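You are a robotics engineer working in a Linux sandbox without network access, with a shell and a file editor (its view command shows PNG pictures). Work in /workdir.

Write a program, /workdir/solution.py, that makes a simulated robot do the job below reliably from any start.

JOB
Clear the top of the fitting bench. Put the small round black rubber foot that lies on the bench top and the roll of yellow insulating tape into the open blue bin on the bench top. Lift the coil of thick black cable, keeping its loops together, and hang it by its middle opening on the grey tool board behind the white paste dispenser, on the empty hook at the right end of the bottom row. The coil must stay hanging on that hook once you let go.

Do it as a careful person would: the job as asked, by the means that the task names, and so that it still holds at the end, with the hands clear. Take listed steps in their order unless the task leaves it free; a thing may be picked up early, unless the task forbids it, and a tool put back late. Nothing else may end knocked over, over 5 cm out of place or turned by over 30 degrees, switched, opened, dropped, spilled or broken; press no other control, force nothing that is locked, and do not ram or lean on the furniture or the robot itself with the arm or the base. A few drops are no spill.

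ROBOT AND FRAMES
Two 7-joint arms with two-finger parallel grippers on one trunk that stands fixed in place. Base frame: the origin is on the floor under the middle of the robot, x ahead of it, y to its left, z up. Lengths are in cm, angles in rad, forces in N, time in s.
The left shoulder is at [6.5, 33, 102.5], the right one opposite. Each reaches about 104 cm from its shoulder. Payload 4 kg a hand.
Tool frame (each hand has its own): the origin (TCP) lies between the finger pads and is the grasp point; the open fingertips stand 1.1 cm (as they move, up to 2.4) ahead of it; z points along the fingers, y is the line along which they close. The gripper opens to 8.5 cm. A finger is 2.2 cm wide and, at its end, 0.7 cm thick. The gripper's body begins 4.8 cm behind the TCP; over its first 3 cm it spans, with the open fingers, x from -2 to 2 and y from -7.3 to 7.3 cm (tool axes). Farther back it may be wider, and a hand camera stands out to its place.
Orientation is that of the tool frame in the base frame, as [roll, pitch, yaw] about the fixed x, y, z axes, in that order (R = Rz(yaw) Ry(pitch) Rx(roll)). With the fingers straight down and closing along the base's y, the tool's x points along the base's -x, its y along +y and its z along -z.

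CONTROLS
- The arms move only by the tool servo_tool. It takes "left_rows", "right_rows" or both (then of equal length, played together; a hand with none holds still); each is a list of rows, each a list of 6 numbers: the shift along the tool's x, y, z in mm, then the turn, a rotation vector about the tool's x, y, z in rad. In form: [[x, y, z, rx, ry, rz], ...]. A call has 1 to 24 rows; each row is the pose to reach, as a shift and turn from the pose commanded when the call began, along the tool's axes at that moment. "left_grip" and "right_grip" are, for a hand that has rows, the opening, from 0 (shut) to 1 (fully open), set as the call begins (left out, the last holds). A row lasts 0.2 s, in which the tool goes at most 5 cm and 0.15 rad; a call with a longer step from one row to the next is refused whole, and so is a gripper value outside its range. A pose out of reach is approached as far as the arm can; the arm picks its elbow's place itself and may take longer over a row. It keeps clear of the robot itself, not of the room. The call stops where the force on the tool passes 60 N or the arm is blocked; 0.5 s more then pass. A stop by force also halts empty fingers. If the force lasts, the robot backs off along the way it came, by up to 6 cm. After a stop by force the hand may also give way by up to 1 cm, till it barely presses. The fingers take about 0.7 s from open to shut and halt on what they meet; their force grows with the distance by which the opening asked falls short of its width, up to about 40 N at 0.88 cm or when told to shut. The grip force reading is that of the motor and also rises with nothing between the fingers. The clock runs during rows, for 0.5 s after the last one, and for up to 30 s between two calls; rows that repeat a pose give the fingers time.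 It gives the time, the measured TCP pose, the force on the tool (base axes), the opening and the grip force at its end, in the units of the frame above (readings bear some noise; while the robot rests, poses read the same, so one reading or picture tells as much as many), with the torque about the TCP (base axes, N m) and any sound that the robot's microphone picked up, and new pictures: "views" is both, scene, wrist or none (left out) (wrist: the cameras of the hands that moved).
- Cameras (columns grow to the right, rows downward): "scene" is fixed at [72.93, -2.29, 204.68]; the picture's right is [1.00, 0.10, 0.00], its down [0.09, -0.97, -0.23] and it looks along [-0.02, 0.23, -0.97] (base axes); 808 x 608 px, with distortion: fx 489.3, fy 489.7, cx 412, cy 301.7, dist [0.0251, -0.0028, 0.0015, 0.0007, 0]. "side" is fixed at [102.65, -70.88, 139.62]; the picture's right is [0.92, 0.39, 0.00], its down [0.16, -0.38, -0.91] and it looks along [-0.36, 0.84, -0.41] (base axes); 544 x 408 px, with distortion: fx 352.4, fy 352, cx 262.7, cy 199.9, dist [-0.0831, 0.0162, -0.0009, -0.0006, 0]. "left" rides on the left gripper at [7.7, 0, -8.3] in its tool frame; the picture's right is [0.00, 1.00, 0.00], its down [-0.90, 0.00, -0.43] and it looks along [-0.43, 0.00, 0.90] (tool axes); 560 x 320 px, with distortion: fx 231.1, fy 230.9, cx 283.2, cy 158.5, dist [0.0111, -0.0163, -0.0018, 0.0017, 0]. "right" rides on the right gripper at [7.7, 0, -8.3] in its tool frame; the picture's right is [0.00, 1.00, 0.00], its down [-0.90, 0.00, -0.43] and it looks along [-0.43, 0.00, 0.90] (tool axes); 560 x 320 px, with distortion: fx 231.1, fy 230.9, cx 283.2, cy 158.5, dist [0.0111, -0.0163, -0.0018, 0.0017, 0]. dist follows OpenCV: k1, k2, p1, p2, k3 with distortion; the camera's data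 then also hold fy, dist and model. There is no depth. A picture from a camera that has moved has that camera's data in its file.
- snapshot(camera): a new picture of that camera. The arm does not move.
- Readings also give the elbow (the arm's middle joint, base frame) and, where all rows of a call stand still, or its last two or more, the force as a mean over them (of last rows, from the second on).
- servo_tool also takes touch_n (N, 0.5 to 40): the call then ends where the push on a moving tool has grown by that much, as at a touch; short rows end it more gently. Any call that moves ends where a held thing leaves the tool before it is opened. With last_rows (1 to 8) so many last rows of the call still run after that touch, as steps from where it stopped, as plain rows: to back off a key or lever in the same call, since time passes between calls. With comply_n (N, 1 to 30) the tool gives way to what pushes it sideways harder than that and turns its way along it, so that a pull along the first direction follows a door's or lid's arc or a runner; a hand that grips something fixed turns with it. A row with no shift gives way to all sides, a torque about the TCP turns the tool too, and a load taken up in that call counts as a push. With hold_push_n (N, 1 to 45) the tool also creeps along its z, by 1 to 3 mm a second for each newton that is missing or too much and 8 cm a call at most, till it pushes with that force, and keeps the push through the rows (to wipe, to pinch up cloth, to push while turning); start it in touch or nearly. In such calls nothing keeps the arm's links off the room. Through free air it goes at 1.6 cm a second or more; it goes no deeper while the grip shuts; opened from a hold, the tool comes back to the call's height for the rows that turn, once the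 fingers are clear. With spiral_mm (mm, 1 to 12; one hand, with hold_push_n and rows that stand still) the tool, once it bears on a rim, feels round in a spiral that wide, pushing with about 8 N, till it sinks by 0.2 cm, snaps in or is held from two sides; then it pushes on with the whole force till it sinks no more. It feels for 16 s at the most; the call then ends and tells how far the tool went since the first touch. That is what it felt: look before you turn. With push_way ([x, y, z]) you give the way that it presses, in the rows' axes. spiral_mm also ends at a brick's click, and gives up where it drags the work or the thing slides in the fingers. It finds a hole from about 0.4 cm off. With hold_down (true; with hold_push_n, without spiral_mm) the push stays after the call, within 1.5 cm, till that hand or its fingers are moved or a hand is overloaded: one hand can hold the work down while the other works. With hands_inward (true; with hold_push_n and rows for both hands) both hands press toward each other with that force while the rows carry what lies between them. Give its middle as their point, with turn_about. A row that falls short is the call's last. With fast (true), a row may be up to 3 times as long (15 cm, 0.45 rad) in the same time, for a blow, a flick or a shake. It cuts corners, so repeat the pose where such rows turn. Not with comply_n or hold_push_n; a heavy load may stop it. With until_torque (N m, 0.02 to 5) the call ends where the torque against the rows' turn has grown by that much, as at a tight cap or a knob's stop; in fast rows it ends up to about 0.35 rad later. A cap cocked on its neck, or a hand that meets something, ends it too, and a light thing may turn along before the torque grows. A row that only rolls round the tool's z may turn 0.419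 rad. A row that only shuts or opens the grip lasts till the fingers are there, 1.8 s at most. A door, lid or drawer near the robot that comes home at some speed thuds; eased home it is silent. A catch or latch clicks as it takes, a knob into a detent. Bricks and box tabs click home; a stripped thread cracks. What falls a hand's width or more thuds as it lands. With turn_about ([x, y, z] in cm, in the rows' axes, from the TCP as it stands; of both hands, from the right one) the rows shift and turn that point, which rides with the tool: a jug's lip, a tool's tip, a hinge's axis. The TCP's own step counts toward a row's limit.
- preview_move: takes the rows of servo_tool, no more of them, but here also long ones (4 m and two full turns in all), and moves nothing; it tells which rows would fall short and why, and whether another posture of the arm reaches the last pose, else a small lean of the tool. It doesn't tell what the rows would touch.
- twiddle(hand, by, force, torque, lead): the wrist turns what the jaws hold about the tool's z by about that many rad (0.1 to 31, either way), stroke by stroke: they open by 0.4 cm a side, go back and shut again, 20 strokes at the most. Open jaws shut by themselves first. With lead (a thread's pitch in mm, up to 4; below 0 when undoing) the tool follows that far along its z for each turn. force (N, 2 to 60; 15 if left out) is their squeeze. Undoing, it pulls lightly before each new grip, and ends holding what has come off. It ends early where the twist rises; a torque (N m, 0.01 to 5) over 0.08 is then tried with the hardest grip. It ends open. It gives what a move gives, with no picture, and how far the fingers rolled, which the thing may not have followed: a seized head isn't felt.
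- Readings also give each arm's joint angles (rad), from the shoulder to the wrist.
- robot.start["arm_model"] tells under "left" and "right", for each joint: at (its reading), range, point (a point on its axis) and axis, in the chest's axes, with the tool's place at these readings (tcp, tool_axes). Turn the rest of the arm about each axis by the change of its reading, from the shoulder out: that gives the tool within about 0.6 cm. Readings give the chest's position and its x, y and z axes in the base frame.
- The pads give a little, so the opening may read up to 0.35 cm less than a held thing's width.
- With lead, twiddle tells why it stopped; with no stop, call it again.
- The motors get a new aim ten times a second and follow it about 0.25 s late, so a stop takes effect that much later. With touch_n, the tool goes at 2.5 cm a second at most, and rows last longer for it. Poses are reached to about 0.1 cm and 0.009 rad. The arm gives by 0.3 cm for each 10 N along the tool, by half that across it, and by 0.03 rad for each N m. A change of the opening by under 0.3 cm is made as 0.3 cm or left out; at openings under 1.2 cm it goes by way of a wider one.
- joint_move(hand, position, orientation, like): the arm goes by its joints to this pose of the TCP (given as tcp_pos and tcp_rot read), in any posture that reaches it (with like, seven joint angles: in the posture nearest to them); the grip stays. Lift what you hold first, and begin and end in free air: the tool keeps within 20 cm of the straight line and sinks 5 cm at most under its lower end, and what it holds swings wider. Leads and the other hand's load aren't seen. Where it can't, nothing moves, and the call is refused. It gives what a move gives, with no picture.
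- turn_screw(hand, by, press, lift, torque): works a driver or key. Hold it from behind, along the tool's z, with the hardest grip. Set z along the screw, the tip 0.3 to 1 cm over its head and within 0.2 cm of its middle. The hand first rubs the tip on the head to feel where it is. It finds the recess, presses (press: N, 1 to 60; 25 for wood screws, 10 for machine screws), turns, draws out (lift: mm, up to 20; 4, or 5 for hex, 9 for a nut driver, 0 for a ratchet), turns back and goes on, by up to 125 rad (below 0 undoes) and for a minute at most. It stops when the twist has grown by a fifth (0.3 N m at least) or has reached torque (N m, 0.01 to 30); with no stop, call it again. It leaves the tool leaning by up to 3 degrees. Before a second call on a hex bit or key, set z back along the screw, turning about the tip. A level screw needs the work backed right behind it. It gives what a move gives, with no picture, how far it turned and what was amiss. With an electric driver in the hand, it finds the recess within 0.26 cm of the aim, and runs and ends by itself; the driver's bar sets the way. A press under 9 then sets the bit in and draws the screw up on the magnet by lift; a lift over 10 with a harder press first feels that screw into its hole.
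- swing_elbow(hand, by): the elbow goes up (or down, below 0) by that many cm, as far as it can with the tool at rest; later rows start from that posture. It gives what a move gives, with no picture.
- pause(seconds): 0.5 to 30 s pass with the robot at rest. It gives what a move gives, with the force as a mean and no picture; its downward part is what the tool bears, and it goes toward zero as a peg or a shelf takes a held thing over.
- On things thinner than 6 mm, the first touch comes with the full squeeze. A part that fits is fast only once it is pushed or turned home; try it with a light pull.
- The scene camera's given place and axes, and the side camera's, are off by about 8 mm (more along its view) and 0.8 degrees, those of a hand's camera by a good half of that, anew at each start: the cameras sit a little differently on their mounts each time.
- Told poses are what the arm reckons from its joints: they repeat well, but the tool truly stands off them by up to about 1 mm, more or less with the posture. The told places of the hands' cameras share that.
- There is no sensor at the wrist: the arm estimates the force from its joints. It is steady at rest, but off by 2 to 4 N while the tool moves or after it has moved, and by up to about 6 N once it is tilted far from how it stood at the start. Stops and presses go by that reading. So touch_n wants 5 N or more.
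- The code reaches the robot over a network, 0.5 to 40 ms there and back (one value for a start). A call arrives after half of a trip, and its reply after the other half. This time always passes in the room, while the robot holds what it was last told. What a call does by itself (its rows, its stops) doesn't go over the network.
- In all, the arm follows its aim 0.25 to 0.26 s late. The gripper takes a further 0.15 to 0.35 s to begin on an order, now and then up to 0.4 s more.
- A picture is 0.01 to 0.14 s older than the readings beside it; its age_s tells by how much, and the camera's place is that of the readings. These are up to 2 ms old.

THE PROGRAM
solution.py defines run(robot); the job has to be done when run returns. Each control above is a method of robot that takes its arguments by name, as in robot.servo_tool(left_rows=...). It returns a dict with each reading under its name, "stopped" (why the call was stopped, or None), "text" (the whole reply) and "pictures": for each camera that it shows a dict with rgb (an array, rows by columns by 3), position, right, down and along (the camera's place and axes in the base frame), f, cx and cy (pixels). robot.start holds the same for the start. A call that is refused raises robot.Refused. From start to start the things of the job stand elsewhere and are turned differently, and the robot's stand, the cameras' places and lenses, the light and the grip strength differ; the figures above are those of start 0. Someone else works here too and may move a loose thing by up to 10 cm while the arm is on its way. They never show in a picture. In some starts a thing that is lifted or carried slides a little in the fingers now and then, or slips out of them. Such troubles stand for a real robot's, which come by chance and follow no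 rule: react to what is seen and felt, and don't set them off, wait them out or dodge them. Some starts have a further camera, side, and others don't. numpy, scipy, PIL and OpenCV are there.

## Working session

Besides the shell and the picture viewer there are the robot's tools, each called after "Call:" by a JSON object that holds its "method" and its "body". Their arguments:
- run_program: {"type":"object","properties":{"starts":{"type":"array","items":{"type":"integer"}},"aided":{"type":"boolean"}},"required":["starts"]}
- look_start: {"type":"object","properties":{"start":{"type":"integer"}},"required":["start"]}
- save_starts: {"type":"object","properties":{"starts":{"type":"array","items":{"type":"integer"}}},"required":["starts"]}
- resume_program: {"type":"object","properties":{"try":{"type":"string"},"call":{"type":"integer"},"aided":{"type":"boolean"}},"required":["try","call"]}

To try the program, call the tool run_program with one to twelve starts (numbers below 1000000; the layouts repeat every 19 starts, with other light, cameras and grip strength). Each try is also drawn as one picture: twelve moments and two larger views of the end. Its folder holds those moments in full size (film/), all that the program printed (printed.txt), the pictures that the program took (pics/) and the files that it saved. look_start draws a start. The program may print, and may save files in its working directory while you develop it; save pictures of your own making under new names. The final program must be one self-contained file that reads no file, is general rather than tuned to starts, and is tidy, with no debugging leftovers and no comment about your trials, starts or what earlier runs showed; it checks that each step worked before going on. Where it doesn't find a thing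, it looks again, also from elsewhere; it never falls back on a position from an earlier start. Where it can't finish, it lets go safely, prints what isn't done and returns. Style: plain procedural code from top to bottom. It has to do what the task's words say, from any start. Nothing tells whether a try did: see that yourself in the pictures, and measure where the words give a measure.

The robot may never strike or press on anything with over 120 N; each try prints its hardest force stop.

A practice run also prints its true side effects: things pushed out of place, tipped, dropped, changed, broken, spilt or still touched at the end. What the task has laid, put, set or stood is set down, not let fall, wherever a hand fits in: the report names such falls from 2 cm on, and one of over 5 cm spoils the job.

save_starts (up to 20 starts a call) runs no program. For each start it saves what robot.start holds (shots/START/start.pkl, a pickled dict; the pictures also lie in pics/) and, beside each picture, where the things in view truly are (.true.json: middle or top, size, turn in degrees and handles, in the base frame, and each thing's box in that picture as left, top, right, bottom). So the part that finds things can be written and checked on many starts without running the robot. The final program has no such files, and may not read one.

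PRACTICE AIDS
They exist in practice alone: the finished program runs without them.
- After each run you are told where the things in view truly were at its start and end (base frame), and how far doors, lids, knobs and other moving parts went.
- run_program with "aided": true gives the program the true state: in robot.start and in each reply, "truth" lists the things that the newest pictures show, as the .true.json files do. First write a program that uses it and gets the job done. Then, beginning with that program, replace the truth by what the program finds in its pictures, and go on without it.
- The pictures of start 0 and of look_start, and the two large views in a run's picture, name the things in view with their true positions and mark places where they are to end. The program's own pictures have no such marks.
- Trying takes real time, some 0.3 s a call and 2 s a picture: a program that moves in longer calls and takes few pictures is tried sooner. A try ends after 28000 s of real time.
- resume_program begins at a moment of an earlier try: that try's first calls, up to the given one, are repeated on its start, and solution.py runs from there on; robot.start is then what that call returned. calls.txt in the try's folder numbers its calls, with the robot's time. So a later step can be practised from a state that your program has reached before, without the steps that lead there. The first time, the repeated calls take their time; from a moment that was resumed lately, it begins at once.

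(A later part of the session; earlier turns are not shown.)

Call:
{"method": "run_program", "body": {"starts": [7,26,5,14], "aided": true}}

```text
start 7: the program ran to its end; ended at 263 s after 119 calls; force stops 0; side effects: none; picture: runs/027_start7/film.png
truly, at the start (base frame, cm): rubber foot middle [67.2, 4.1, 78.8], turned 46.0 degrees; parts bin middle [92.1, -5.5, 82.8], turned 45.0 degrees; insulating tape middle [63.9, 14.4, 78.9], turned 45.0 degrees; tied cable coil middle [42.8, 39.4, 81.2], turned 43.0 degrees; bottom right middle tool board hook top [94.7, 74.2, 117.7], turned -45.0 degrees; paste dispenser lever middle [53.7, 60.7, 116.5], turned to -0.0 degrees (shut 0.0, open 70.0); paste dispenser ram middle [49.2, 63.3, 100.0], slid to -0.0 (shut 0.0, open 6.0)
truly, at the end (base frame, cm): rubber foot middle [89.3, -2.1, 80.7], turned 56.0 degrees; parts bin middle [91.9, -5.4, 82.8], turned 46.0 degrees; insulating tape middle [94.9, -4.8, 80.3], turned 28.0 degrees; tied cable coil middle [93.2, 71.9, 110.2], turned -139.0 degrees; bottom right middle tool board hook top [94.7, 74.2, 117.7], turned -45.0 degrees; paste dispenser lever middle [53.7, 60.7, 116.5], turned to -0.0 degrees (shut 0.0, open 70.0); paste dispenser ram middle [49.2, 63.3, 100.0], slid to -0.0 (shut 0.0, open 6.0); driver cord middle [78.1, 31.5, 78.6]; electric screwdriver middle [75.5, 12.2, 79.8], turned -46.0 degrees; driver controller torque dial middle [93.6, 39.1, 82.0], turned to 0.0 degrees (shut 0.0, open 240.0)
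truly, parts that move: paste dispenser lever turns from 0 (shut) to 70 (open) degrees: -0 at the start, -0 to -0 on the way, -0 at the end; paste dispenser ram slides from 0 (shut) to 60 (open) mm: -0 at the start, -0 to -0 on the way, -0 at the end; screwdriver bit turns from 0 (shut) to 360 (open) degrees: 0 at the start, 0 to 4.1 on the way, 4.1 at the end; driver controller power switch turns from 0 (shut) to 60 (open) degrees: -0 at the start, -0 to -0 on the way, -0 at the end; driver controller torque dial turns from 0 (shut) to 240 (open) degrees: 0 at the start, 0 to 0 on the way, 0 at the end
coil: the left hand did not get where it should: stopped in row 5 (left hand): the held thing left the tool; the commanded pose is now the measured one
   seat [ 0.  -7.9  2.9]
The foot and the tape lie in the bin, and the coil hangs.
END coil [ 15.1 116.7 110.2] 76

start 26: the program ran to its end; ended at 296 s after 144 calls; force stops 0; side effects: none; picture: runs/027_start26/film.png
truly, at the start (base frame, cm): rubber foot middle [67.2, 4.1, 78.8], turned 46.0 degrees; parts bin middle [92.1, -5.5, 82.8], turned 45.0 degrees; insulating tape middle [63.9, 14.4, 78.9], turned 45.0 degrees; tied cable coil middle [42.8, 39.4, 81.2], turned 43.0 degrees; bottom right middle tool board hook top [94.7, 74.2, 117.7], turned -45.0 degrees; paste dispenser lever middle [53.7, 60.7, 116.5], turned to -0.0 degrees (shut 0.0, open 70.0); paste dispenser ram middle [49.2, 63.3, 100.0], slid to -0.0 (shut 0.0, open 6.0)
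truly, at the end (base frame, cm): rubber foot middle [89.2, -1.8, 80.7], turned -3.0 degrees; parts bin middle [91.6, -5.9, 82.8], turned 43.0 degrees; insulating tape middle [94.6, -4.8, 80.3], turned 21.0 degrees; tied cable coil middle [93.0, 72.5, 111.0], turned -36.0 degrees; bottom right middle tool board hook top [94.7, 74.2, 117.7], turned -45.0 degrees; paste dispenser lever middle [53.7, 60.7, 116.5], turned to -0.0 degrees (shut 0.0, open 70.0); paste dispenser ram middle [49.2, 63.3, 100.0], slid to -0.0 (shut 0.0, open 6.0); driver cord middle [78.2, 31.4, 78.6]; electric screwdriver middle [75.8, 12.2, 79.8], turned -47.0 degrees; driver controller torque dial middle [93.6, 39.1, 82.0], turned to 0.0 degrees (shut 0.0, open 240.0)
truly, parts that move: paste dispenser lever turns from 0 (shut) to 70 (open) degrees: -0 at the start, -0 to -0 on the way, -0 at the end; paste dispenser ram slides from 0 (shut) to 60 (open) mm: -0 at the start, -0 to -0 on the way, -0 at the end; screwdriver bit turns from 0 (shut) to 360 (open) degrees: 0 at the start, 0 to 0.4 on the way, 0.4 at the end; driver controller power switch turns from 0 (shut) to 60 (open) degrees: -0 at the start, -0 to -0 on the way, -0 at the end; driver controller torque dial turns from 0 (shut) to 240 (open) degrees: 0 at the start, 0 to 0 on the way, 0 at the end
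foot: the foot is no longer where it was
coil: it has slipped out of the fingers
coil: it has slipped out of the fingers
   seat [-0.2 -7.8  3. ]
The foot and the tape lie in the bin, and the coil hangs.
END coil [ 14.5 117.  111. ] 77

start 5: the program ran to its end; ended at 231 s after 112 calls; force stops 0; side effects: none; picture: runs/027_start5/film.png
truly, at the start (base frame, cm): rubber foot middle [57.8, 19.3, 78.8], turned -123.0 degrees; parts bin middle [88.6, -2.0, 82.8], turned 45.0 degrees; insulating tape middle [50.4, 24.8, 78.9], turned -42.0 degrees; tied cable coil middle [44.1, 42.7, 81.2], turned 135.0 degrees; bottom right middle tool board hook top [91.1, 77.8, 117.7], turned -45.0 degrees; paste dispenser lever middle [50.1, 64.3, 116.5], turned to -0.0 degrees (shut 0.0, open 70.0); paste dispenser ram middle [45.6, 66.8, 100.0], slid to -0.0 (shut 0.0, open 6.0)
truly, at the end (base frame, cm): rubber foot middle [84.7, 1.6, 80.8], turned -122.0 degrees; parts bin middle [88.1, -1.9, 82.9], turned 46.0 degrees; insulating tape middle [90.5, 0.2, 80.4], turned -42.0 degrees; tied cable coil middle [89.5, 75.0, 110.3], turned 28.0 degrees; bottom right middle tool board hook top [91.1, 77.8, 117.7], turned -45.0 degrees; paste dispenser lever middle [50.1, 64.3, 116.5], turned to -0.0 degrees (shut 0.0, open 70.0); paste dispenser ram middle [45.6, 66.8, 100.0], slid to -0.0 (shut 0.0, open 6.0); driver cord middle [74.6, 35.0, 78.6]; electric screwdriver middle [72.0, 15.6, 79.8], turned -46.0 degrees; driver controller torque dial middle [90.1, 42.7, 82.0], turned to 0.0 degrees (shut 0.0, open 240.0)
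truly, parts that move: paste dispenser lever turns from 0 (shut) to 70 (open) degrees: -0 at the start, -0 to -0 on the way, -0 at the end; paste dispenser ram slides from 0 (shut) to 60 (open) mm: -0 at the start, -0 to -0 on the way, -0 at the end; screwdriver bit turns from 0 (shut) to 360 (open) degrees: 0 at the start, -0.1 to 0.1 on the way, -0.1 at the end; driver controller torque dial turns from 0 (shut) to 240 (open) degrees: 0 at the start, 0 to 0 on the way, 0 at the end; driver controller power switch turns from 0 (shut) to 60 (open) degrees: -0 at the start, -0 to -0 on the way, -0 at the end
foot: the foot is no longer where it was
   seat [ 0.4 -8.8  3. ]
The foot and the tape lie in the bin, and the coil hangs.
END coil [ 10.3 116.3 110.3] 74

start 14: the program ran to its end; ended at 240 s after 112 calls; force stops 0; side effects: none; picture: runs/027_start14/film.png
truly, at the start (base frame, cm): rubber foot middle [73.8, -1.8, 78.8], turned 97.0 degrees; parts bin middle [95.6, -9.1, 82.8], turned 45.0 degrees; insulating tape middle [61.5, 19.0, 78.9], turned 101.0 degrees; tied cable coil middle [51.2, 35.6, 81.2], turned 135.0 degrees; bottom right middle tool board hook top [98.2, 70.7, 117.7], turned -45.0 degrees; paste dispenser lever middle [57.2, 57.2, 116.5], turned to -0.0 degrees (shut 0.0, open 70.0)
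truly, at the end (base frame, cm): rubber foot middle [93.0, -4.7, 80.7], turned 109.0 degrees; parts bin middle [95.7, -8.8, 82.9], turned 45.0 degrees; insulating tape middle [96.8, -9.7, 80.3], turned 75.0 degrees; tied cable coil middle [96.5, 68.0, 110.3], turned 29.0 degrees; bottom right middle tool board hook top [98.2, 70.7, 117.7], turned -45.0 degrees; paste dispenser lever middle [57.2, 57.2, 116.5], turned to -0.0 degrees (shut 0.0, open 70.0); paste dispenser ram middle [52.7, 59.8, 100.0], slid to -0.0 (shut 0.0, open 6.0); driver cord middle [81.6, 27.7, 78.6]; electric screwdriver middle [79.1, 8.3, 79.8], turned -43.0 degrees
truly, parts that move: paste dispenser lever turns from 0 (shut) to 70 (open) degrees: -0 at the start, -0 to -0 on the way, -0 at the end; paste dispenser ram slides from 0 (shut) to 60 (open) mm: -0 at the start, -0 to -0 on the way, -0 at the end; screwdriver bit turns from 0 (shut) to 360 (open) degrees: 0 at the start, 0 to 0.4 on the way, 0.4 at the end; driver controller power switch turns from 0 (shut) to 60 (open) degrees: -0 at the start, -0 to -0 on the way, -0 at the end; driver controller torque dial turns from 0 (shut) to 240 (open) degrees: 0 at the start, 0 to 0 on the way, 0 at the end
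foot: the foot is no longer where it was
   seat [ 0.  -6.4  3.1]
The foot and the tape lie in the bin, and the coil hangs.
END coil [ 20.2 116.3 110.3] 74
```

```bash
cd /workdir; ls; ls src; wc -l src/*.py; cat mk.sh sm.sh
```

```text
camlib.py
dyn.py
ex1.py
ex10.py
ex11.py
ex12.py
ex2.py
ex3.py
ex4.py
ex5.py
ex6.py
ex7.py
ex8.py
ex9.py
ik2.py
ik3.py
ik4.py
ik5.py
kin.py
lib0.py
mk.sh
mont.py
opt1.py
opt2.py
opt3.py
pics
plan1.py
runs
sheet.py
sheet2.py
shots
sm.sh
solution.py
src
start0
t_hand.py
t_inhand.py
t_log.py
t_mask.py
t_scene.py
tab.py
tq.py
v
z1.py
z2.py
z3.py
z4.py
a_head.py
b_see.py
c_geo.py
d_move.py
dev.py
e_small.py
f_coil.py
z_main.py
z_map.py
z_run1.py
z_t1.py
z_t2.py
   48 src/a_head.py
  223 src/b_see.py
   63 src/c_geo.py
  132 src/d_move.py
   56 src/dev.py
  167 src/e_small.py
  191 src/f_coil.py
   22 src/z_main.py
   28 src/z_map.py
   12 src/z_run1.py
    8 src/z_t1.py
   15 src/z_t2.py
  965 total
#!/bin/bash
# usage: mk.sh runfile [dev]
cd /workdir; cat src/a_head.py src/c_geo.py src/b_see.py src/d_move.py src/e_small.py $(ls src/f_coil.py 2>/dev/null) src/$1.py ${2:+src/dev.py} > solution.py; python -m pyflakes solution.py 2>/dev/null | head; python -c "import solution"
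#!/bin/bash
# compact trace: sm.sh run [pattern]
sed -E 's/ q \[[^]]*\] Ez [0-9]+//; s/stopped in row ([0-9]+) \([a-z]+ hand\): /STOP\1 /; s/ +/ /g' runs/$1/trace.txt | grep -v -E "None $|view_from_above|survey_hook" | cut -c1-${2:-130}
```

```bash
cd /workdir; cat src/a_head.py src/c_geo.py src/b_see.py
```

```text
"""Clear the fitting bench: foot and tape into the bin, the cable coil onto its hook.

Lengths are in cm and angles in degrees. Places are given in the bench's frame:
from the robot's origin, x runs to the right along the front edge, y into the
bench and z up. The right hand takes the foot and the tape, the left the coil.
"""
import itertools

import cv2
import numpy as np
from scipy.optimize import minimize
from scipy.spatial.transform import Rotation

X, Y, Z = np.eye(3)
BENCH_TOP = 78.0
BIN_HALF = np.array([11.5, 8.2])        # half length and width of the rim
BIN_FLOOR, BIN_DEPTH = 79.6, 7.1
COIL_AXES = np.array([10.4, 8.7])       # half axes of the bundle's centre line
COIL_LEAN = 20                          # of the fingers, inward, when they take the coil's rim
COIL_OPENING = 6.6
COIL_HOLD = 1.05 * Z                    # the bundle's centre between the fingers, in the tool's frame
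LONGEST_REACH = 72.6                    # from the shoulder to the wrist
ATTEMPTS = 15

# colour, height of the outline over the bench, half size of its masks, least score of a find
THINGS = {
    "foot": dict(colour="black", height=0.8, span=3, sure=0.42, radius=1.6),
    "tape": dict(colour="yellow", height=1.7, span=5, sure=0.55, radius=3.1),
    "coil": dict(colour="black", height=2.0, span=18, sure=0.42),
    "bin": dict(colour="blue", height=8.4, span=16, sure=0.5),
}

# joint angles near which the long moves end
OVER_BENCH = {"left": [0.7, 0.7, 0.6, 1.3, 0.0, 1.3, 0.0], "right": [0.6, 0.5, 0.0, 1.2, 0.0, 1.0, 0.0]}
AT_BOARD = [0.55, 0.75, 1.1, 1.6, 0.2, -0.1, 0.7]

# the bench's frame, the newest readings and pictures, where things were last seen, the way a load has come
state = {}


class Setback(Exception):
    """An attempt has gone wrong, and may be made again."""


class Trouble(Exception):
    """A part of the job cannot be done."""


# ---------------------------------------------------------------- geometry

def turn(axis, angle):
    return Rotation.from_rotvec(np.radians(angle) * axis).as_matrix()


def frame(z, x):
    """Tool axes with the fingers along z and the camera toward x."""
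    return np.column_stack([x, np.cross(z, x), z])


def leaning(azimuth, lean):
    """Fingers down, leaning by lean toward an azimuth that counts from y toward x."""
    return turn(Z, -azimuth) @ turn(X, lean) @ frame(-Z, Y)


def fingertip(width):
    """How far the fingertips stand ahead of the TCP at this opening."""
    return np.interp(width, [0, 3, 6.2, 8.5], [2.4, 2.3, 1.8, 1.1])


def hand_sections(width):
    """Cuts through the hand from the tips back: tool z, and half sizes in x and y."""
    tip, inside = fingertip(width), width / 2
    return np.array([[tip, 1.1, inside + 0.8], [tip - 3.5, 1.1, inside + 1.3], [tip - 5, 1.9, inside + 3.1],
                     [-8.7, 2.4, max(inside + 2.5, 6.3)], [-11, 3.75, 4.5], [-16, 4.6, 4.6]])


def hand_points(width):
    """Points on the hand's outer skin, in its tool frame."""
    cuts = hand_sections(width)[::-1]
    z = np.arange(fingertip(width), -16, -0.6)
    x, y = np.interp(z, cuts[:, 0], cuts[:, 1]), np.interp(z, cuts[:, 0], cuts[:, 2])
    return np.vstack([np.column_stack([side * a * x, side * b * y, z]) for side in (1, -1)
                      for a, b in ((1, 0), (1, 0.5), (0.6, 1), (-0.6, 1), (-1, 0.5))])


def wrist_distance(hand, pos, rot):
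    """Distance from the shoulder to the wrist with the TCP at this pose."""
    shoulder = state["axes"].T @ [6.0, 33.0 if hand == "left" else -33.0, 102.5]
    return np.linalg.norm(pos - 31 * rot[:, 2] - shoulder)


def pinch_offset(name, rot):
    """From the middle of a small thing's underside to the TCP that holds it."""
    tip = fingertip(2 * THINGS[name]["radius"])
    lowest = (rot @ [-1.1, 0, tip])[2]
    return -(rot @ [-0.7, 0, tip]) * [1, 1, 0] + (0.3 - lowest) * Z


def holding_coil(slope, yaw=0):
    """The hand's axes when it holds the coil by its near rim, sloping back from upright."""
    return turn(Z, -yaw) @ turn(X, 90 + COIL_LEAN - slope) @ frame(-Z, X)


def coil_rim(angle):
    """Point of the bundle's centre line at this angle from the long axis, and the way outward."""
    way = turn(Z, angle) @ X
    point = way / np.linalg.norm(way[:2] / COIL_AXES)
    outward = np.append(point[:2] / COIL_AXES ** 2, 0)
    return point, outward / np.linalg.norm(outward)


# ---------------------------------------------------------------- pictures

def project(picture, points):
    """Columns and rows at which the points appear; far outside where they cannot."""
    offset = points - picture["position"]
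    depth = np.maximum(offset @ picture["along"], 1e-3)
    u, v = offset @ picture["right"] / depth, offset @ picture["down"] / depth
    k1, k2, p1, p2, k3 = picture.get("dist", np.zeros(5))
    r2 = u * u + v * v
    gain = 1 + r2 * (k1 + r2 * (k2 + r2 * k3))
    column = picture["cx"] + picture["f"] * (u * gain + 2 * p1 * u * v + p2 * (r2 + 2 * u * u))
    row = picture["cy"] + picture.get("fy", picture["f"]) * (v * gain + p1 * (r2 + 2 * v * v) + 2 * p2 * u * v)
    return np.where((r2 < 2.5)[..., None], np.stack([column, row], -1), -1e3).astype(np.float32)


def colour_map(picture, colour):
    """How much each pixel has of the colour, from 0 to 1."""
    rgb = cv2.GaussianBlur(picture["rgb"].astype(np.float32), (0, 0), 0.6) + 4
    red, green, blue = np.moveaxis(rgb, -1, 0)
    if colour == "black":
        value = rgb.max(axis=2)
        amount = np.minimum(np.log(0.8 * np.percentile(value, 70) / value) / 0.6, (1.85 - value / rgb.min(axis=2)) / 0.4)
    elif colour == "green":
        amount = (green / np.maximum(red, blue) - 1.1) / 0.15
    elif colour == "yellow":
        amount = (np.minimum(red, 1.15 * green) / blue - 1.3) / 0.5
    elif colour == "blue":
        amount = (blue / np.maximum(red, 0.7 * green) - 1.45) / 0.5
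    else:
        amount = (red / np.maximum(green, blue) - 1.4) / 0.5
    return np.clip(amount, 0, 1).astype(np.float32)


def plane_grid(centre, half, scale, axes=(X, Y)):
    """Points of a plane round centre, scale of them to the cm."""
    u, v = np.meshgrid(*(np.arange(-round(h * scale), round(h * scale) + 1) / scale
                         for h in np.broadcast_to(half, 2)))
    return centre + u[..., None] * axes[0] + v[..., None] * axes[1]


def flatten(picture, layer, grid):
    """The layer's values at the grid's points, and which points are in plain view."""
    pixels = project(picture, grid)
    clear = picture.get("clear", np.ones(layer.shape, np.float32))
    return (cv2.remap(layer, pixels, None, cv2.INTER_LINEAR),
            cv2.remap(clear, pixels, None, cv2.INTER_NEAREST))


def mean_under(values, seen, mask):
    """Mean of the seen values under the mask at each place, and the share that is seen."""
    kernel = (mask / mask.sum()).astype(np.float32)
    share = cv2.filter2D(seen, -1, kernel, borderType=cv2.BORDER_CONSTANT)
    total = cv2.filter2D(values * seen, -1, kernel, borderType=cv2.BORDER_CONSTANT)
    return total / np.maximum(share, 0.05), share


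def outline(name, yaw, scale, eye):
    """Masks of a thing's body and of the band round it, as seen from eye (which counts from the thing)."""
    grid = plane_grid(np.zeros(3), THINGS[name]["span"], scale) @ turn(Z, yaw)
    u, v, _ = np.moveaxis(grid, -1, 0)
    r = np.hypot(u, v)
    if name == "foot":
        return r < 1.45, (r > 1.8) & (r < 2.8)
    if name == "tape":
        return (r > 2.1) & (r < 3.1), (r < 1.0) | (r > 3.35) & (r < 4.35)
    if name == "coil":
        outward = grid[..., :2] / COIL_AXES ** 2 + 1e-9
        steep = np.linalg.norm(outward, axis=2)
        size = np.hypot(u / COIL_AXES[0], v / COIL_AXES[1]) + 1e-9
        sight = grid - eye @ turn(Z, yaw)
        slant = np.hypot(1, (sight[..., :2] * outward).sum(axis=2) / steep / eye[2])
        off = np.abs(size - 1) * size / steep / slant
        return (off < 1.9) & (r > 3), (off > 2.0) & (off < 3.4)
    off = np.maximum(np.abs(u) - BIN_HALF[0], np.abs(v) - BIN_HALF[1])
    return (off < 0) & (off > -2.5), (off > 0) & (off < 2)


def best_match(picture, layers, name, centre, half, scale, yaws, axes):
    """Score, place and yaw of the best fit of a thing's outline in a plane.

    The first layer counts for it within the outline, the second against it round the outline.
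    """
    span = THINGS[name]["span"]
    grid = plane_grid(centre, np.add(half, span), scale, axes)
    inside, outside = (flatten(picture, layer, grid) for layer in layers)
    inner = np.s_[round(span * scale):-round(span * scale)]
    eye = np.array([*axes, np.cross(*axes)]) @ (picture["position"] - centre)
    best = (-1.0, centre, 0.0)
    for yaw in yaws:
        body_mask, band_mask = outline(name, yaw, scale, eye)
        body, body_seen = mean_under(*inside, body_mask)
        band, band_seen = mean_under(*outside, band_mask)
        score = np.where(np.minimum(body_seen, band_seen) > 0.45, body - band, -1)[inner, inner]
        peak = np.unravel_index(np.argmax(score), score.shape)
        if score[peak] > best[0]:
            best = (float(score[peak]), grid[inner, inner][peak], yaw)
    return best


def find(picture, name, centre, half, axes=(X, Y), yaws=range(-90, 90, 10), proof=1.0):
    """Place and yaw of a thing within half of centre, in the plane of the axes; or None.

    A thing that lies just where it is expected needs less proof.
    """
    thing = THINGS[name]
    layer = colour_map(picture, thing["colour"])
    # the tape's hole is dark and round too
    layers = (layer, 2 * layer + colour_map(picture, "yellow") if name == "foot" else layer)
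    small = thing["span"] < 8
    _, place, yaw = best_match(picture, layers, name, centre, half, 4 if small else 1.5, [0] if small else yaws, axes)
    yaws = [0] if small else yaw + np.arange(-8, 9, 2)
    score, place, yaw = best_match(picture, layers, name, place, 1, 12 if small else 4, yaws, axes)
    if np.linalg.norm(place - centre) < 1:
        proof = min(proof, 0.65)
    return dict(place=place, yaw=yaw, score=score) if score > proof * thing["sure"] else None


def find_bench(picture):
    """Heading of the bench's front edge, and its distance and the back edge's from the robot."""
    grid = plane_grid(np.array([70.0, 0.0, BENCH_TOP]), 110, 2)
    green, _ = flatten(picture, colour_map(picture, "green"), grid)
    mask = cv2.morphologyEx((green > 0.5).astype(np.uint8), cv2.MORPH_OPEN, np.ones((5, 5), np.uint8))
    top = grid[mask > 0]
    if len(top) < 4000:
        raise Trouble("the bench is not in view")
    best = (0,)
    for heading in np.arange(-90, 90, 0.25):
        depth = top[::3] @ turn(Z, heading) @ Y
        front, back = np.percentile(depth, [0.3, 99.7])
        best = max(best, (1 / (back - front), heading, front, back))
    _, heading, front, back = best
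    return (heading, front, back) if front + back > 0 else (heading + 180, -back, -front)


def mask_fingers(picture, hand):
    """Mark what the fingers hide in their camera's picture."""
    tip, inside = fingertip(hand["width"]), hand["width"] / 2
    finger = ((tip + 0.15, 1.25, -0.15, 0.95), (tip - 4.2, 1.25, -0.15, 1.5))
    linkage = ((tip - 3.8, 1.8, 0.0, 1.9), (tip - 5.8, 1.8, -1.2, 4.0))
    for side, part in itertools.product((1, -1), (finger, linkage)):
        corners = np.array([[sign * x, side * (inside + y), z] for z, x, *ys in part for y in ys for sign in (1, -1)])
        pixels = project(picture, hand["pos"] + corners @ hand["rot"].T)
        cv2.fillConvexPoly(picture["clear"], cv2.convexHull(pixels[pixels[:, 0] > -1e3].astype(np.int32)), 0)


def room_gauge(picture, name, found):
    """A function that tells how far points stay from what stands round a thing.

    A patch that is not bench counts as about as high as it is wide.
    """
    scale, half = 4, 30
    grid = plane_grid(found["place"], half, scale)
    layer = np.max([colour_map(picture, colour) for colour in ("black", "blue", "yellow", "red")], axis=0)
    values, seen = flatten(picture, layer, grid)
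    own = outline(name, found["yaw"], scale, picture["position"] - found["place"])[0].astype(np.uint8)
    own = cv2.dilate(np.pad(own, (len(grid) - len(own)) // 2), disc(1.6 * scale))
    plug = flatten(picture, colour_map(picture, "red"), grid)[0] > 0.6
    taken = ((values * seen > 0.6) & (own == 0) | plug) & (grid[..., 1] > state["front"] + 1.5)
    gaps = [(cv2.distanceTransform(1 - cv2.morphologyEx(taken.astype(np.uint8), cv2.MORPH_OPEN, disc(width * scale)),
                                   cv2.DIST_L2, 5) / scale, BENCH_TOP + height)
            for width, height in ((0.3, 1.0), (1.4, 4.5), (6.0, 9.6))]

    def room(points):
        column, row = np.clip((points - grid[0, 0])[:, :2] * scale + 0.5, 0, len(grid) - 1).astype(int).T
        return min(np.maximum(gap[row, column], points[:, 2] - top).min() for gap, top in gaps)
    return room


def disc(size):
    return cv2.getStructuringElement(cv2.MORPH_ELLIPSE, (int(size) | 1,) * 2)


def find_hook(picture, centre, half):
    """The lowest hook at the board's right end: where its bright plate shows in the upright plane through centre."""
    scale = 5
    grid = plane_grid(centre, np.add(half, 6), scale, (X, Z))
    grey, seen = flatten(picture, cv2.cvtColor(picture["rgb"], cv2.COLOR_RGB2GRAY), grid)
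    shine = grey / np.maximum(cv2.medianBlur(grey, 8 * scale + 1), 20).astype(np.float32)
    u, _, v = np.abs(np.moveaxis(plane_grid(np.zeros(3), 6, scale, (X, Z)), -1, 0))
    off = np.maximum(u - 1.8, v - 1.4)
    bright = np.clip((shine - 1.1) / 0.25, 0, 1)
    plate, plate_seen = mean_under(bright, seen, off < 0)
    band, band_seen = mean_under(bright, seen, (off > 0.2) & (off < 2.5))
    score = np.where((plate_seen > 0.9) & (band_seen > 0.9), plate - 2 * band, 0)

    # the board is told from the wall by its holes, which lie on every side of a hook
    holes = np.clip(cv2.morphologyEx(grey, cv2.MORPH_BLACKHAT, disc(2 * scale)) / np.maximum(grey, 20) / 0.15 - 0.5, 0, 1)
    sides = [mean_under(holes.astype(np.float32), seen, np.roll(off < 0, int(4.2 * scale) * sign, axis))[0]
             for axis in (0, 1) for sign in (1, -1)]
    score[np.sort(sides, axis=0)[1] < 0.02] = 0
    inner = np.s_[6 * scale:-6 * scale]
    peaks = ((score > 0.4) & (score == cv2.dilate(score, disc(6 * scale))))[inner, inner]
    places = grid[inner, inner][peaks]
    if not len(places):
        return None
    places = places[places[:, 0] > places[:, 0].max() - 8]
    return places[np.argmin(places[:, 2])]


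def ring_gauge(picture):
    """A function that tells, for a coil's middle and axes, how well it fits the picture's black.

    It gives the black that the bundle explains less the rest that it covers, and
    how much blacker the bundle is than the band beside it.
    """
    rows, columns = np.mgrid[3:picture["rgb"].shape[0]:7, 3:picture["rgb"].shape[1]:7]
    rows, columns = (index[picture["clear"][rows, columns] > 0] for index in (rows, columns))
    black = np.minimum(1.6 * np.maximum(colour_map(picture, "black"), colour_map(picture, "red")), 1)[rows, columns]
    rays = (picture["along"] + np.outer(columns - picture["cx"], picture["right"]) / picture["f"]
            + np.outer(rows - picture["cy"], picture["down"]) / picture["f"])
    slant = np.linalg.norm(rays, axis=1)
    rays, weight = rays / slant[:, None], slant ** -1.5
    rim = np.array([coil_rim(angle)[0] for angle in range(0, 360, 8)])

    def gauge(middle, axes):
        points = middle + rim @ axes.T - picture["position"]
        off = np.sqrt(np.maximum((points ** 2).sum(axis=1) - np.maximum(rays @ points.T, 0) ** 2, 0).min(axis=1))
        body = np.clip((2.5 - off) / 0.6, 0, 1)
        band = (1 - body) * np.clip((4.2 - off) / 0.6, 0, 1)
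        return (weight * (2 * black - 1)) @ body, black @ body / (body.sum() + 1) - black @ band / (band.sum() + 1)
    return gauge
```

```bash
cd /workdir; cat src/d_move.py src/e_small.py
```

```text
# ---------------------------------------------------------------- moves

def take_in(reply):
    """Keep a reply's readings and pictures in the bench's frame; return why it stopped."""
    to_bench = state["axes"].T
    for hand in ("left", "right"):
        if hand + "_tcp_pos" in reply:
            rot = Rotation.from_euler("xyz", reply[hand + "_tcp_rot"]).as_matrix()
            state[hand] = dict(pos=to_bench @ reply[hand + "_tcp_pos"], rot=to_bench @ rot,
                               force=to_bench @ reply[hand + "_ft_force"], width=reply[hand + "_width"],
                               elbow=to_bench @ reply[hand + "_elbow"])
    for camera, picture in reply.get("pictures", {}).items():
        picture = {**picture, **{key: to_bench @ picture[key] for key in ("position", "right", "down", "along")}}
        picture["clear"] = np.ones(picture["rgb"].shape[:2], np.float32)
        if camera in ("left", "right"):
            mask_fingers(picture, state[camera])
        state["pictures"][camera] = picture
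    return reply.get("stopped")


def look(robot, camera):
    take_in(robot.snapshot(camera=camera))
    return state["pictures"][camera]


def drive(robot, hand, pos, rot, step=3.0, spin=5.0, opening=None, pivot=np.zeros(3), **options):
    """Go to a pose by step cm and spin degrees a row; return why the arm stopped early, if it did.

    The pivot, a point in the tool's frame, goes straight.
    """
    if opening is not None:
        options[hand + "_grip"] = min(opening / 8.5, 1.0)
    for _ in range(8):
        now = state[hand]
        travel = now["rot"].T @ (pos + rot @ pivot - now["pos"]) - pivot
        twist = Rotation.from_matrix(now["rot"].T @ rot).as_rotvec()
        count = int(max(np.linalg.norm(travel) / step, np.degrees(np.linalg.norm(twist)) / spin)) + 1
        rows = []
        for part in np.minimum(np.arange(1, min(count + 1, 24) + 1) / count, 1):
            swerve = Rotation.from_rotvec(part * twist).apply(pivot) - pivot
            rows.append([*(10 * (part * travel - swerve)), *(part * twist)])
        stopped = take_in(robot.servo_tool(**{hand + "_rows": rows}, **options))
        if stopped or count <= 24:
            return stopped
    return "it makes no headway"


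def check_pose(hand, pos, rot, stopped):
    """Make sure that a move has ended where it should, and with any load still in the hand."""
    if state["trail"] and not holds(hand):
        raise Setback("it has slipped out of the fingers")
    turned = Rotation.from_matrix(state[hand]["rot"].T @ rot).magnitude()
    if stopped or np.linalg.norm(state[hand]["pos"] - pos) > 3 or turned > 0.15:
        raise Setback(f"the {hand} hand did not get where it should: {stopped or 'out of reach'}")


def move(robot, hand, pos, rot=None, **options):
    """Go straight to a pose through free air."""
    rot = state[hand]["rot"] if rot is None else rot
    check_pose(hand, pos, rot, drive(robot, hand, pos, rot, **options))


def shift(robot, hand, by, **options):
    move(robot, hand, state[hand]["pos"] + by, **options)


def feel(robot, hand, by, force, step=0.25):
    """Creep on till the push has grown by force; tell whether it has."""
    return bool(drive(robot, hand, state[hand]["pos"] + by, state[hand]["rot"], step=step, touch_n=force))


def swing(robot, hand, pos, rot, posture):
    """Go to a pose by the joints, ending near a posture; or straight, where the joints find no way."""
    try:
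        stopped = take_in(robot.joint_move(hand=hand, position=list(state["axes"] @ pos), like=posture,
                                           orientation=list(Rotation.from_matrix(state["axes"] @ rot).as_euler("xyz"))))
    except robot.Refused:
        stopped = drive(robot, hand, pos, rot)
    check_pose(hand, pos, rot, stopped)


def set_opening(robot, hand, opening):
    """Open or shut the fingers, and wait for them."""
    take_in(robot.servo_tool(**{hand + "_rows": [[0] * 6] * 5, hand + "_grip": min(opening / 8.5, 1.0)}))


def holds(hand):
    """Whether the fingers are shut on what they have taken."""
    return bool(state["trail"]) and state[hand]["width"] > 0.4 * state["trail"][0]["width"]


def carry(robot, hand, pos, rot=None, posture=None, **options):
    """Move with a load, and note the way for going back."""
    if posture:
        swing(robot, hand, pos, rot, posture)
    else:
        move(robot, hand, pos, rot, **options)
    state["trail"].append(state[hand])


def let_go(robot, hand):
    """Take any load back the way it came, set it down and open the hand."""
    if state["trail"]:
        taken = state["trail"][0]
        for pose in state["trail"][:0:-1]:
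            if holds(hand):
                drive(robot, hand, pose["pos"], pose["rot"], step=2)
        if holds(hand):
            drive(robot, hand, taken["pos"], taken["rot"], step=0.5, touch_n=15 if hand == "left" else 8)
        if holds(hand) or state[hand]["pos"][2] < 90:
            set_opening(robot, hand, taken["width"] + 1.6)
    state["trail"] = []


def withdraw(robot, hand):
    """Bring an empty hand up from the bench, and back from the board."""
    pos, rot = state[hand]["pos"], state[hand]["rot"]
    if rot[2, 2] > -0.55 and pos[1] > state["front"] + 22:
        drive(robot, hand, np.array([pos[0] + 3, state["front"] + 18, max(pos[2], 104)]), rot, step=2)
    elif pos[2] < 96:
        drive(robot, hand, np.array([pos[0], pos[1], 98]), rot, step=2)


def park(robot, hand):
    """Take a hand out of the way of the other and of the scene camera."""
    withdraw(robot, hand)
    if hand == "left":
        swing(robot, hand, np.array([-10, state["front"] - 2, 122]), leaning(0, 10), OVER_BENCH[hand])
    else:
        swing(robot, hand, np.array([55, state["front"] - 25, 118]), leaning(0, 30), OVER_BENCH[hand])


# ---------------------------------------------------------------- searching

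def view_from_above(robot, hand, place):
    """A picture of the hand's camera from high above a place, or from as near as the arm gets."""
    withdraw(robot, hand)
    rot = leaning(0, 12) if hand == "left" else leaning(10, 28)
    pos = np.array([place[0] + 1, max(place[1], state["front"] + 3) - 7, 106.0 if hand == "left" else 101.0])
    while wrist_distance(hand, pos, rot) > 71 and pos[1] > 30:
        pos -= [0.5, 1, 0]
    if state[hand]["width"] < 8:
        set_opening(robot, hand, 8.5)
    if np.linalg.norm(pos - state[hand]["pos"]) > 2 or np.trace(state[hand]["rot"].T @ rot) < 2.99:
        swing(robot, hand, pos, rot, OVER_BENCH[hand])
    return look(robot, hand)


def find_on_bench(picture, name, place=None, half=None, **options):
    """Find a thing that lies on the bench: near a place, or else anywhere before the robot."""
    if place is None:
        depth = 44 if name != "coil" else state["back"] - state["front"]
        place, half = (35, state["front"] - 1 + depth / 2), (60, depth / 2)
        options["proof"] = 0.65
    return find(picture, name, np.array([place[0], place[1], BENCH_TOP + THINGS[name]["height"]]), half, **options)


def places_to_look(robot, hand, name):
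    """Where a thing was last seen, where the scene camera sees it, and then all along the bench."""
    if name in state["places"]:
        yield state["places"][name]
        park(robot, hand)
    seen = find_on_bench(look(robot, "scene"), name)
    if seen:
        yield seen["place"]
    for x in (5, 20) if hand == "left" else (15, 35, 55):
        yield np.array([x, state["front"] + 10])


def search(robot, hand, name):
    """Find a thing, and end with the hand's camera above it."""
    for place in places_to_look(robot, hand, name):
        found = find_on_bench(view_from_above(robot, hand, place), name, place, 16)
        if found and np.linalg.norm(found["place"][:2] - place[:2]) > 5:
            found = find_on_bench(view_from_above(robot, hand, found["place"]), name, found["place"], 6)
        if found:
            state["places"][name] = found["place"]
            return found
    raise Trouble(f"the {name} is nowhere to be seen")


# ---------------------------------------------------------------- foot and tape

def in_bin(picture, name, box):
    """Where a thing lies in the bin, or None."""
    found = find(picture, name, box["place"] * [1, 1, 0] + (BIN_FLOOR + THINGS[name]["height"]) * Z, 12)
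    if found and np.all(np.abs((found["place"] - box["place"]) @ turn(Z, box["yaw"]))[:2] < BIN_HALF - 1):
        return found["place"]
    return None


def plan_drop(name, box, others, leans):
    """Where in the bin to set a thing down, and how to hold the hand, so that it clears the walls and the others.

    The first thing goes to the left, which leaves the middle for the second.
    """
    radius = THINGS[name]["radius"]
    skin = hand_points(2 * radius + 0.8)
    along = turn(Z, box["yaw"])
    floor = box["place"] * [1, 1, 0] + BIN_FLOOR * Z
    spots = list(itertools.product(range(-5, 7), np.arange(-0.5, 6.7 - radius))) if others else [(-4, 0), (-4, 1)]
    best = None
    for azimuth, lean in itertools.product(range(-10, 51, 10), leans):
        rot = leaning(azimuth - box["yaw"], lean)
        offset = pinch_offset(name, rot)
        for a, b in spots:
            spot = floor + along @ [a, b, 0]
            if wrist_distance("right", spot + offset, rot) > LONGEST_REACH:
                continue
            points = spot + offset + skin @ rot.T
            inside = (points - floor) @ along
            to_walls = np.min(BIN_HALF - 0.7 - np.abs(inside[:, :2]), axis=1)
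            room = np.maximum(to_walls, inside[:, 2] - BIN_DEPTH).min()
            merit = min(room, 1.3) - 0.005 * lean - 0.03 * abs(a)
            for other, size in others:
                fingers = np.linalg.norm((points[inside[:, 2] < 2.5] - other)[:, :2], axis=1).min()
                merit -= 2 * max(1.2 + size - min(fingers + 0.5, np.linalg.norm((spot - other)[:2]) - radius), 0)
            if best is None or merit > best["merit"]:
                best = dict(merit=merit, pos=spot + offset, rot=rot, lean=lean, room=room)
    if best is None:
        raise Setback("the bin is out of reach")
    return best


def plan_pinch(name, found, lean):
    """The hand's axes and opening that take a small thing with the most room round the fingers."""
    room = room_gauge(state["pictures"]["right"], name, found)
    base = found["place"] * [1, 1, 0] + BENCH_TOP * Z
    best = None
    for azimuth, play in itertools.product(range(-50, 81, 10), (2.3, 1.5)):
        rot, opening = leaning(azimuth, lean), 2 * THINGS[name]["radius"] + play
        pos = base + pinch_offset(name, rot)
        if 27 < wrist_distance("right", pos, rot) < LONGEST_REACH:
            merit = min(room(pos + hand_points(opening) @ rot.T), 1.5) + 0.5 * play - 0.006 * abs(azimuth - 10)
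            if best is None or merit > best[0]:
                best = (merit, rot, opening)
    if best is None:
        raise Trouble(f"the {name} is out of reach")
    return best[1:]


def pick_small(robot, name, found, lean):
    """Take the foot or the tape off the bench, keeping an eye on it on the way down."""
    rot, opening = plan_pinch(name, found, lean)
    place = found["place"]
    grasp = place * [1, 1, 0] + BENCH_TOP * Z + pinch_offset(name, rot)
    swing(robot, "right", grasp + 16 * Z, rot, OVER_BENCH["right"])
    for height, tolerance in ((8, 2.0), (3, 1.2), (0, 0.7)):
        move(robot, "right", grasp + height * Z, rot, step=2 if height else 0.5, opening=opening, touch_n=8)
        seen = find_on_bench(look(robot, "right"), name, place, 3)
        if not seen or np.linalg.norm(seen["place"] - place) > tolerance:
            raise Setback(f"the {name} is no longer where it was")
        grasp, place = grasp + seen["place"] - place, seen["place"]
    set_opening(robot, "right", 0)
    state["trail"] = [state["right"]]
    if not 1.0 < state["right"]["width"] < 2 * THINGS[name]["radius"] + 0.6:
        raise Setback(f"the fingers have missed the {name}")
    carry(robot, "right", state["right"]["pos"] + 1.5 * Z, step=1)


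def drop_in_bin(robot, name, box, others, lean):
    """Carry what the right hand holds into the bin, and set it down on the floor."""
    x, y, _ = state["right"]["pos"]
    carry(robot, "right", np.array([x, max(y, min(y + 4, state["front"] + 7)), 92]), step=2)
    plan = plan_drop(name, box, others, [lean])
    carry(robot, "right", plan["pos"] + [0, -2.5, 11], plan["rot"], step=2.5)
    picture = look(robot, "right")
    picture["clear"] *= colour_map(picture, THINGS[name]["colour"]) < 0.3
    seen = find_on_bench(picture, "bin", box["place"], 10, yaws=[box["yaw"]], proof=0.65)
    if not seen or np.linalg.norm(seen["place"] - box["place"]) > 3:
        raise Setback("the bin is no longer where it was")
    carry(robot, "right", plan["pos"] + [0, -0.5, 4], step=1.5, touch_n=8)
    carry(robot, "right", plan["pos"] + 1.6 * Z, step=0.5, touch_n=8)
    feel(robot, "right", -(2.9 if plan["room"] > 0.6 else 1.0 + min(plan["room"], 0)) * Z, 5, step=0.15)
    state["trail"] = []
    set_opening(robot, "right", state["right"]["width"] + 1.0)
    move(robot, "right", plan["pos"] + [0, -0.3, 4], step=1)
    move(robot, "right", plan["pos"] + [0, -3, 12], step=2)


def put_in_bin(robot, name):
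    """Put the foot or the tape into the bin, until it is seen to lie there."""
    for attempt in range(ATTEMPTS + 1):
        try:
            box = search(robot, "right", "bin")
            content = {thing: in_bin(state["pictures"]["right"], thing, box) for thing in ("foot", "tape")}
            if content[name] is not None:
                return
            if attempt < ATTEMPTS:
                others = [(place, THINGS[thing]["radius"]) for thing, place in content.items() if place is not None]
                lean = plan_drop(name, box, others, range(26, 51, 3))["lean"]
                pick_small(robot, name, search(robot, "right", name), lean)
                drop_in_bin(robot, name, box, others, lean)
        except Setback as setback:
            print(f"{name}: {setback}")
            let_go(robot, "right")
    raise Trouble(f"the {name} would not go into the bin")
```

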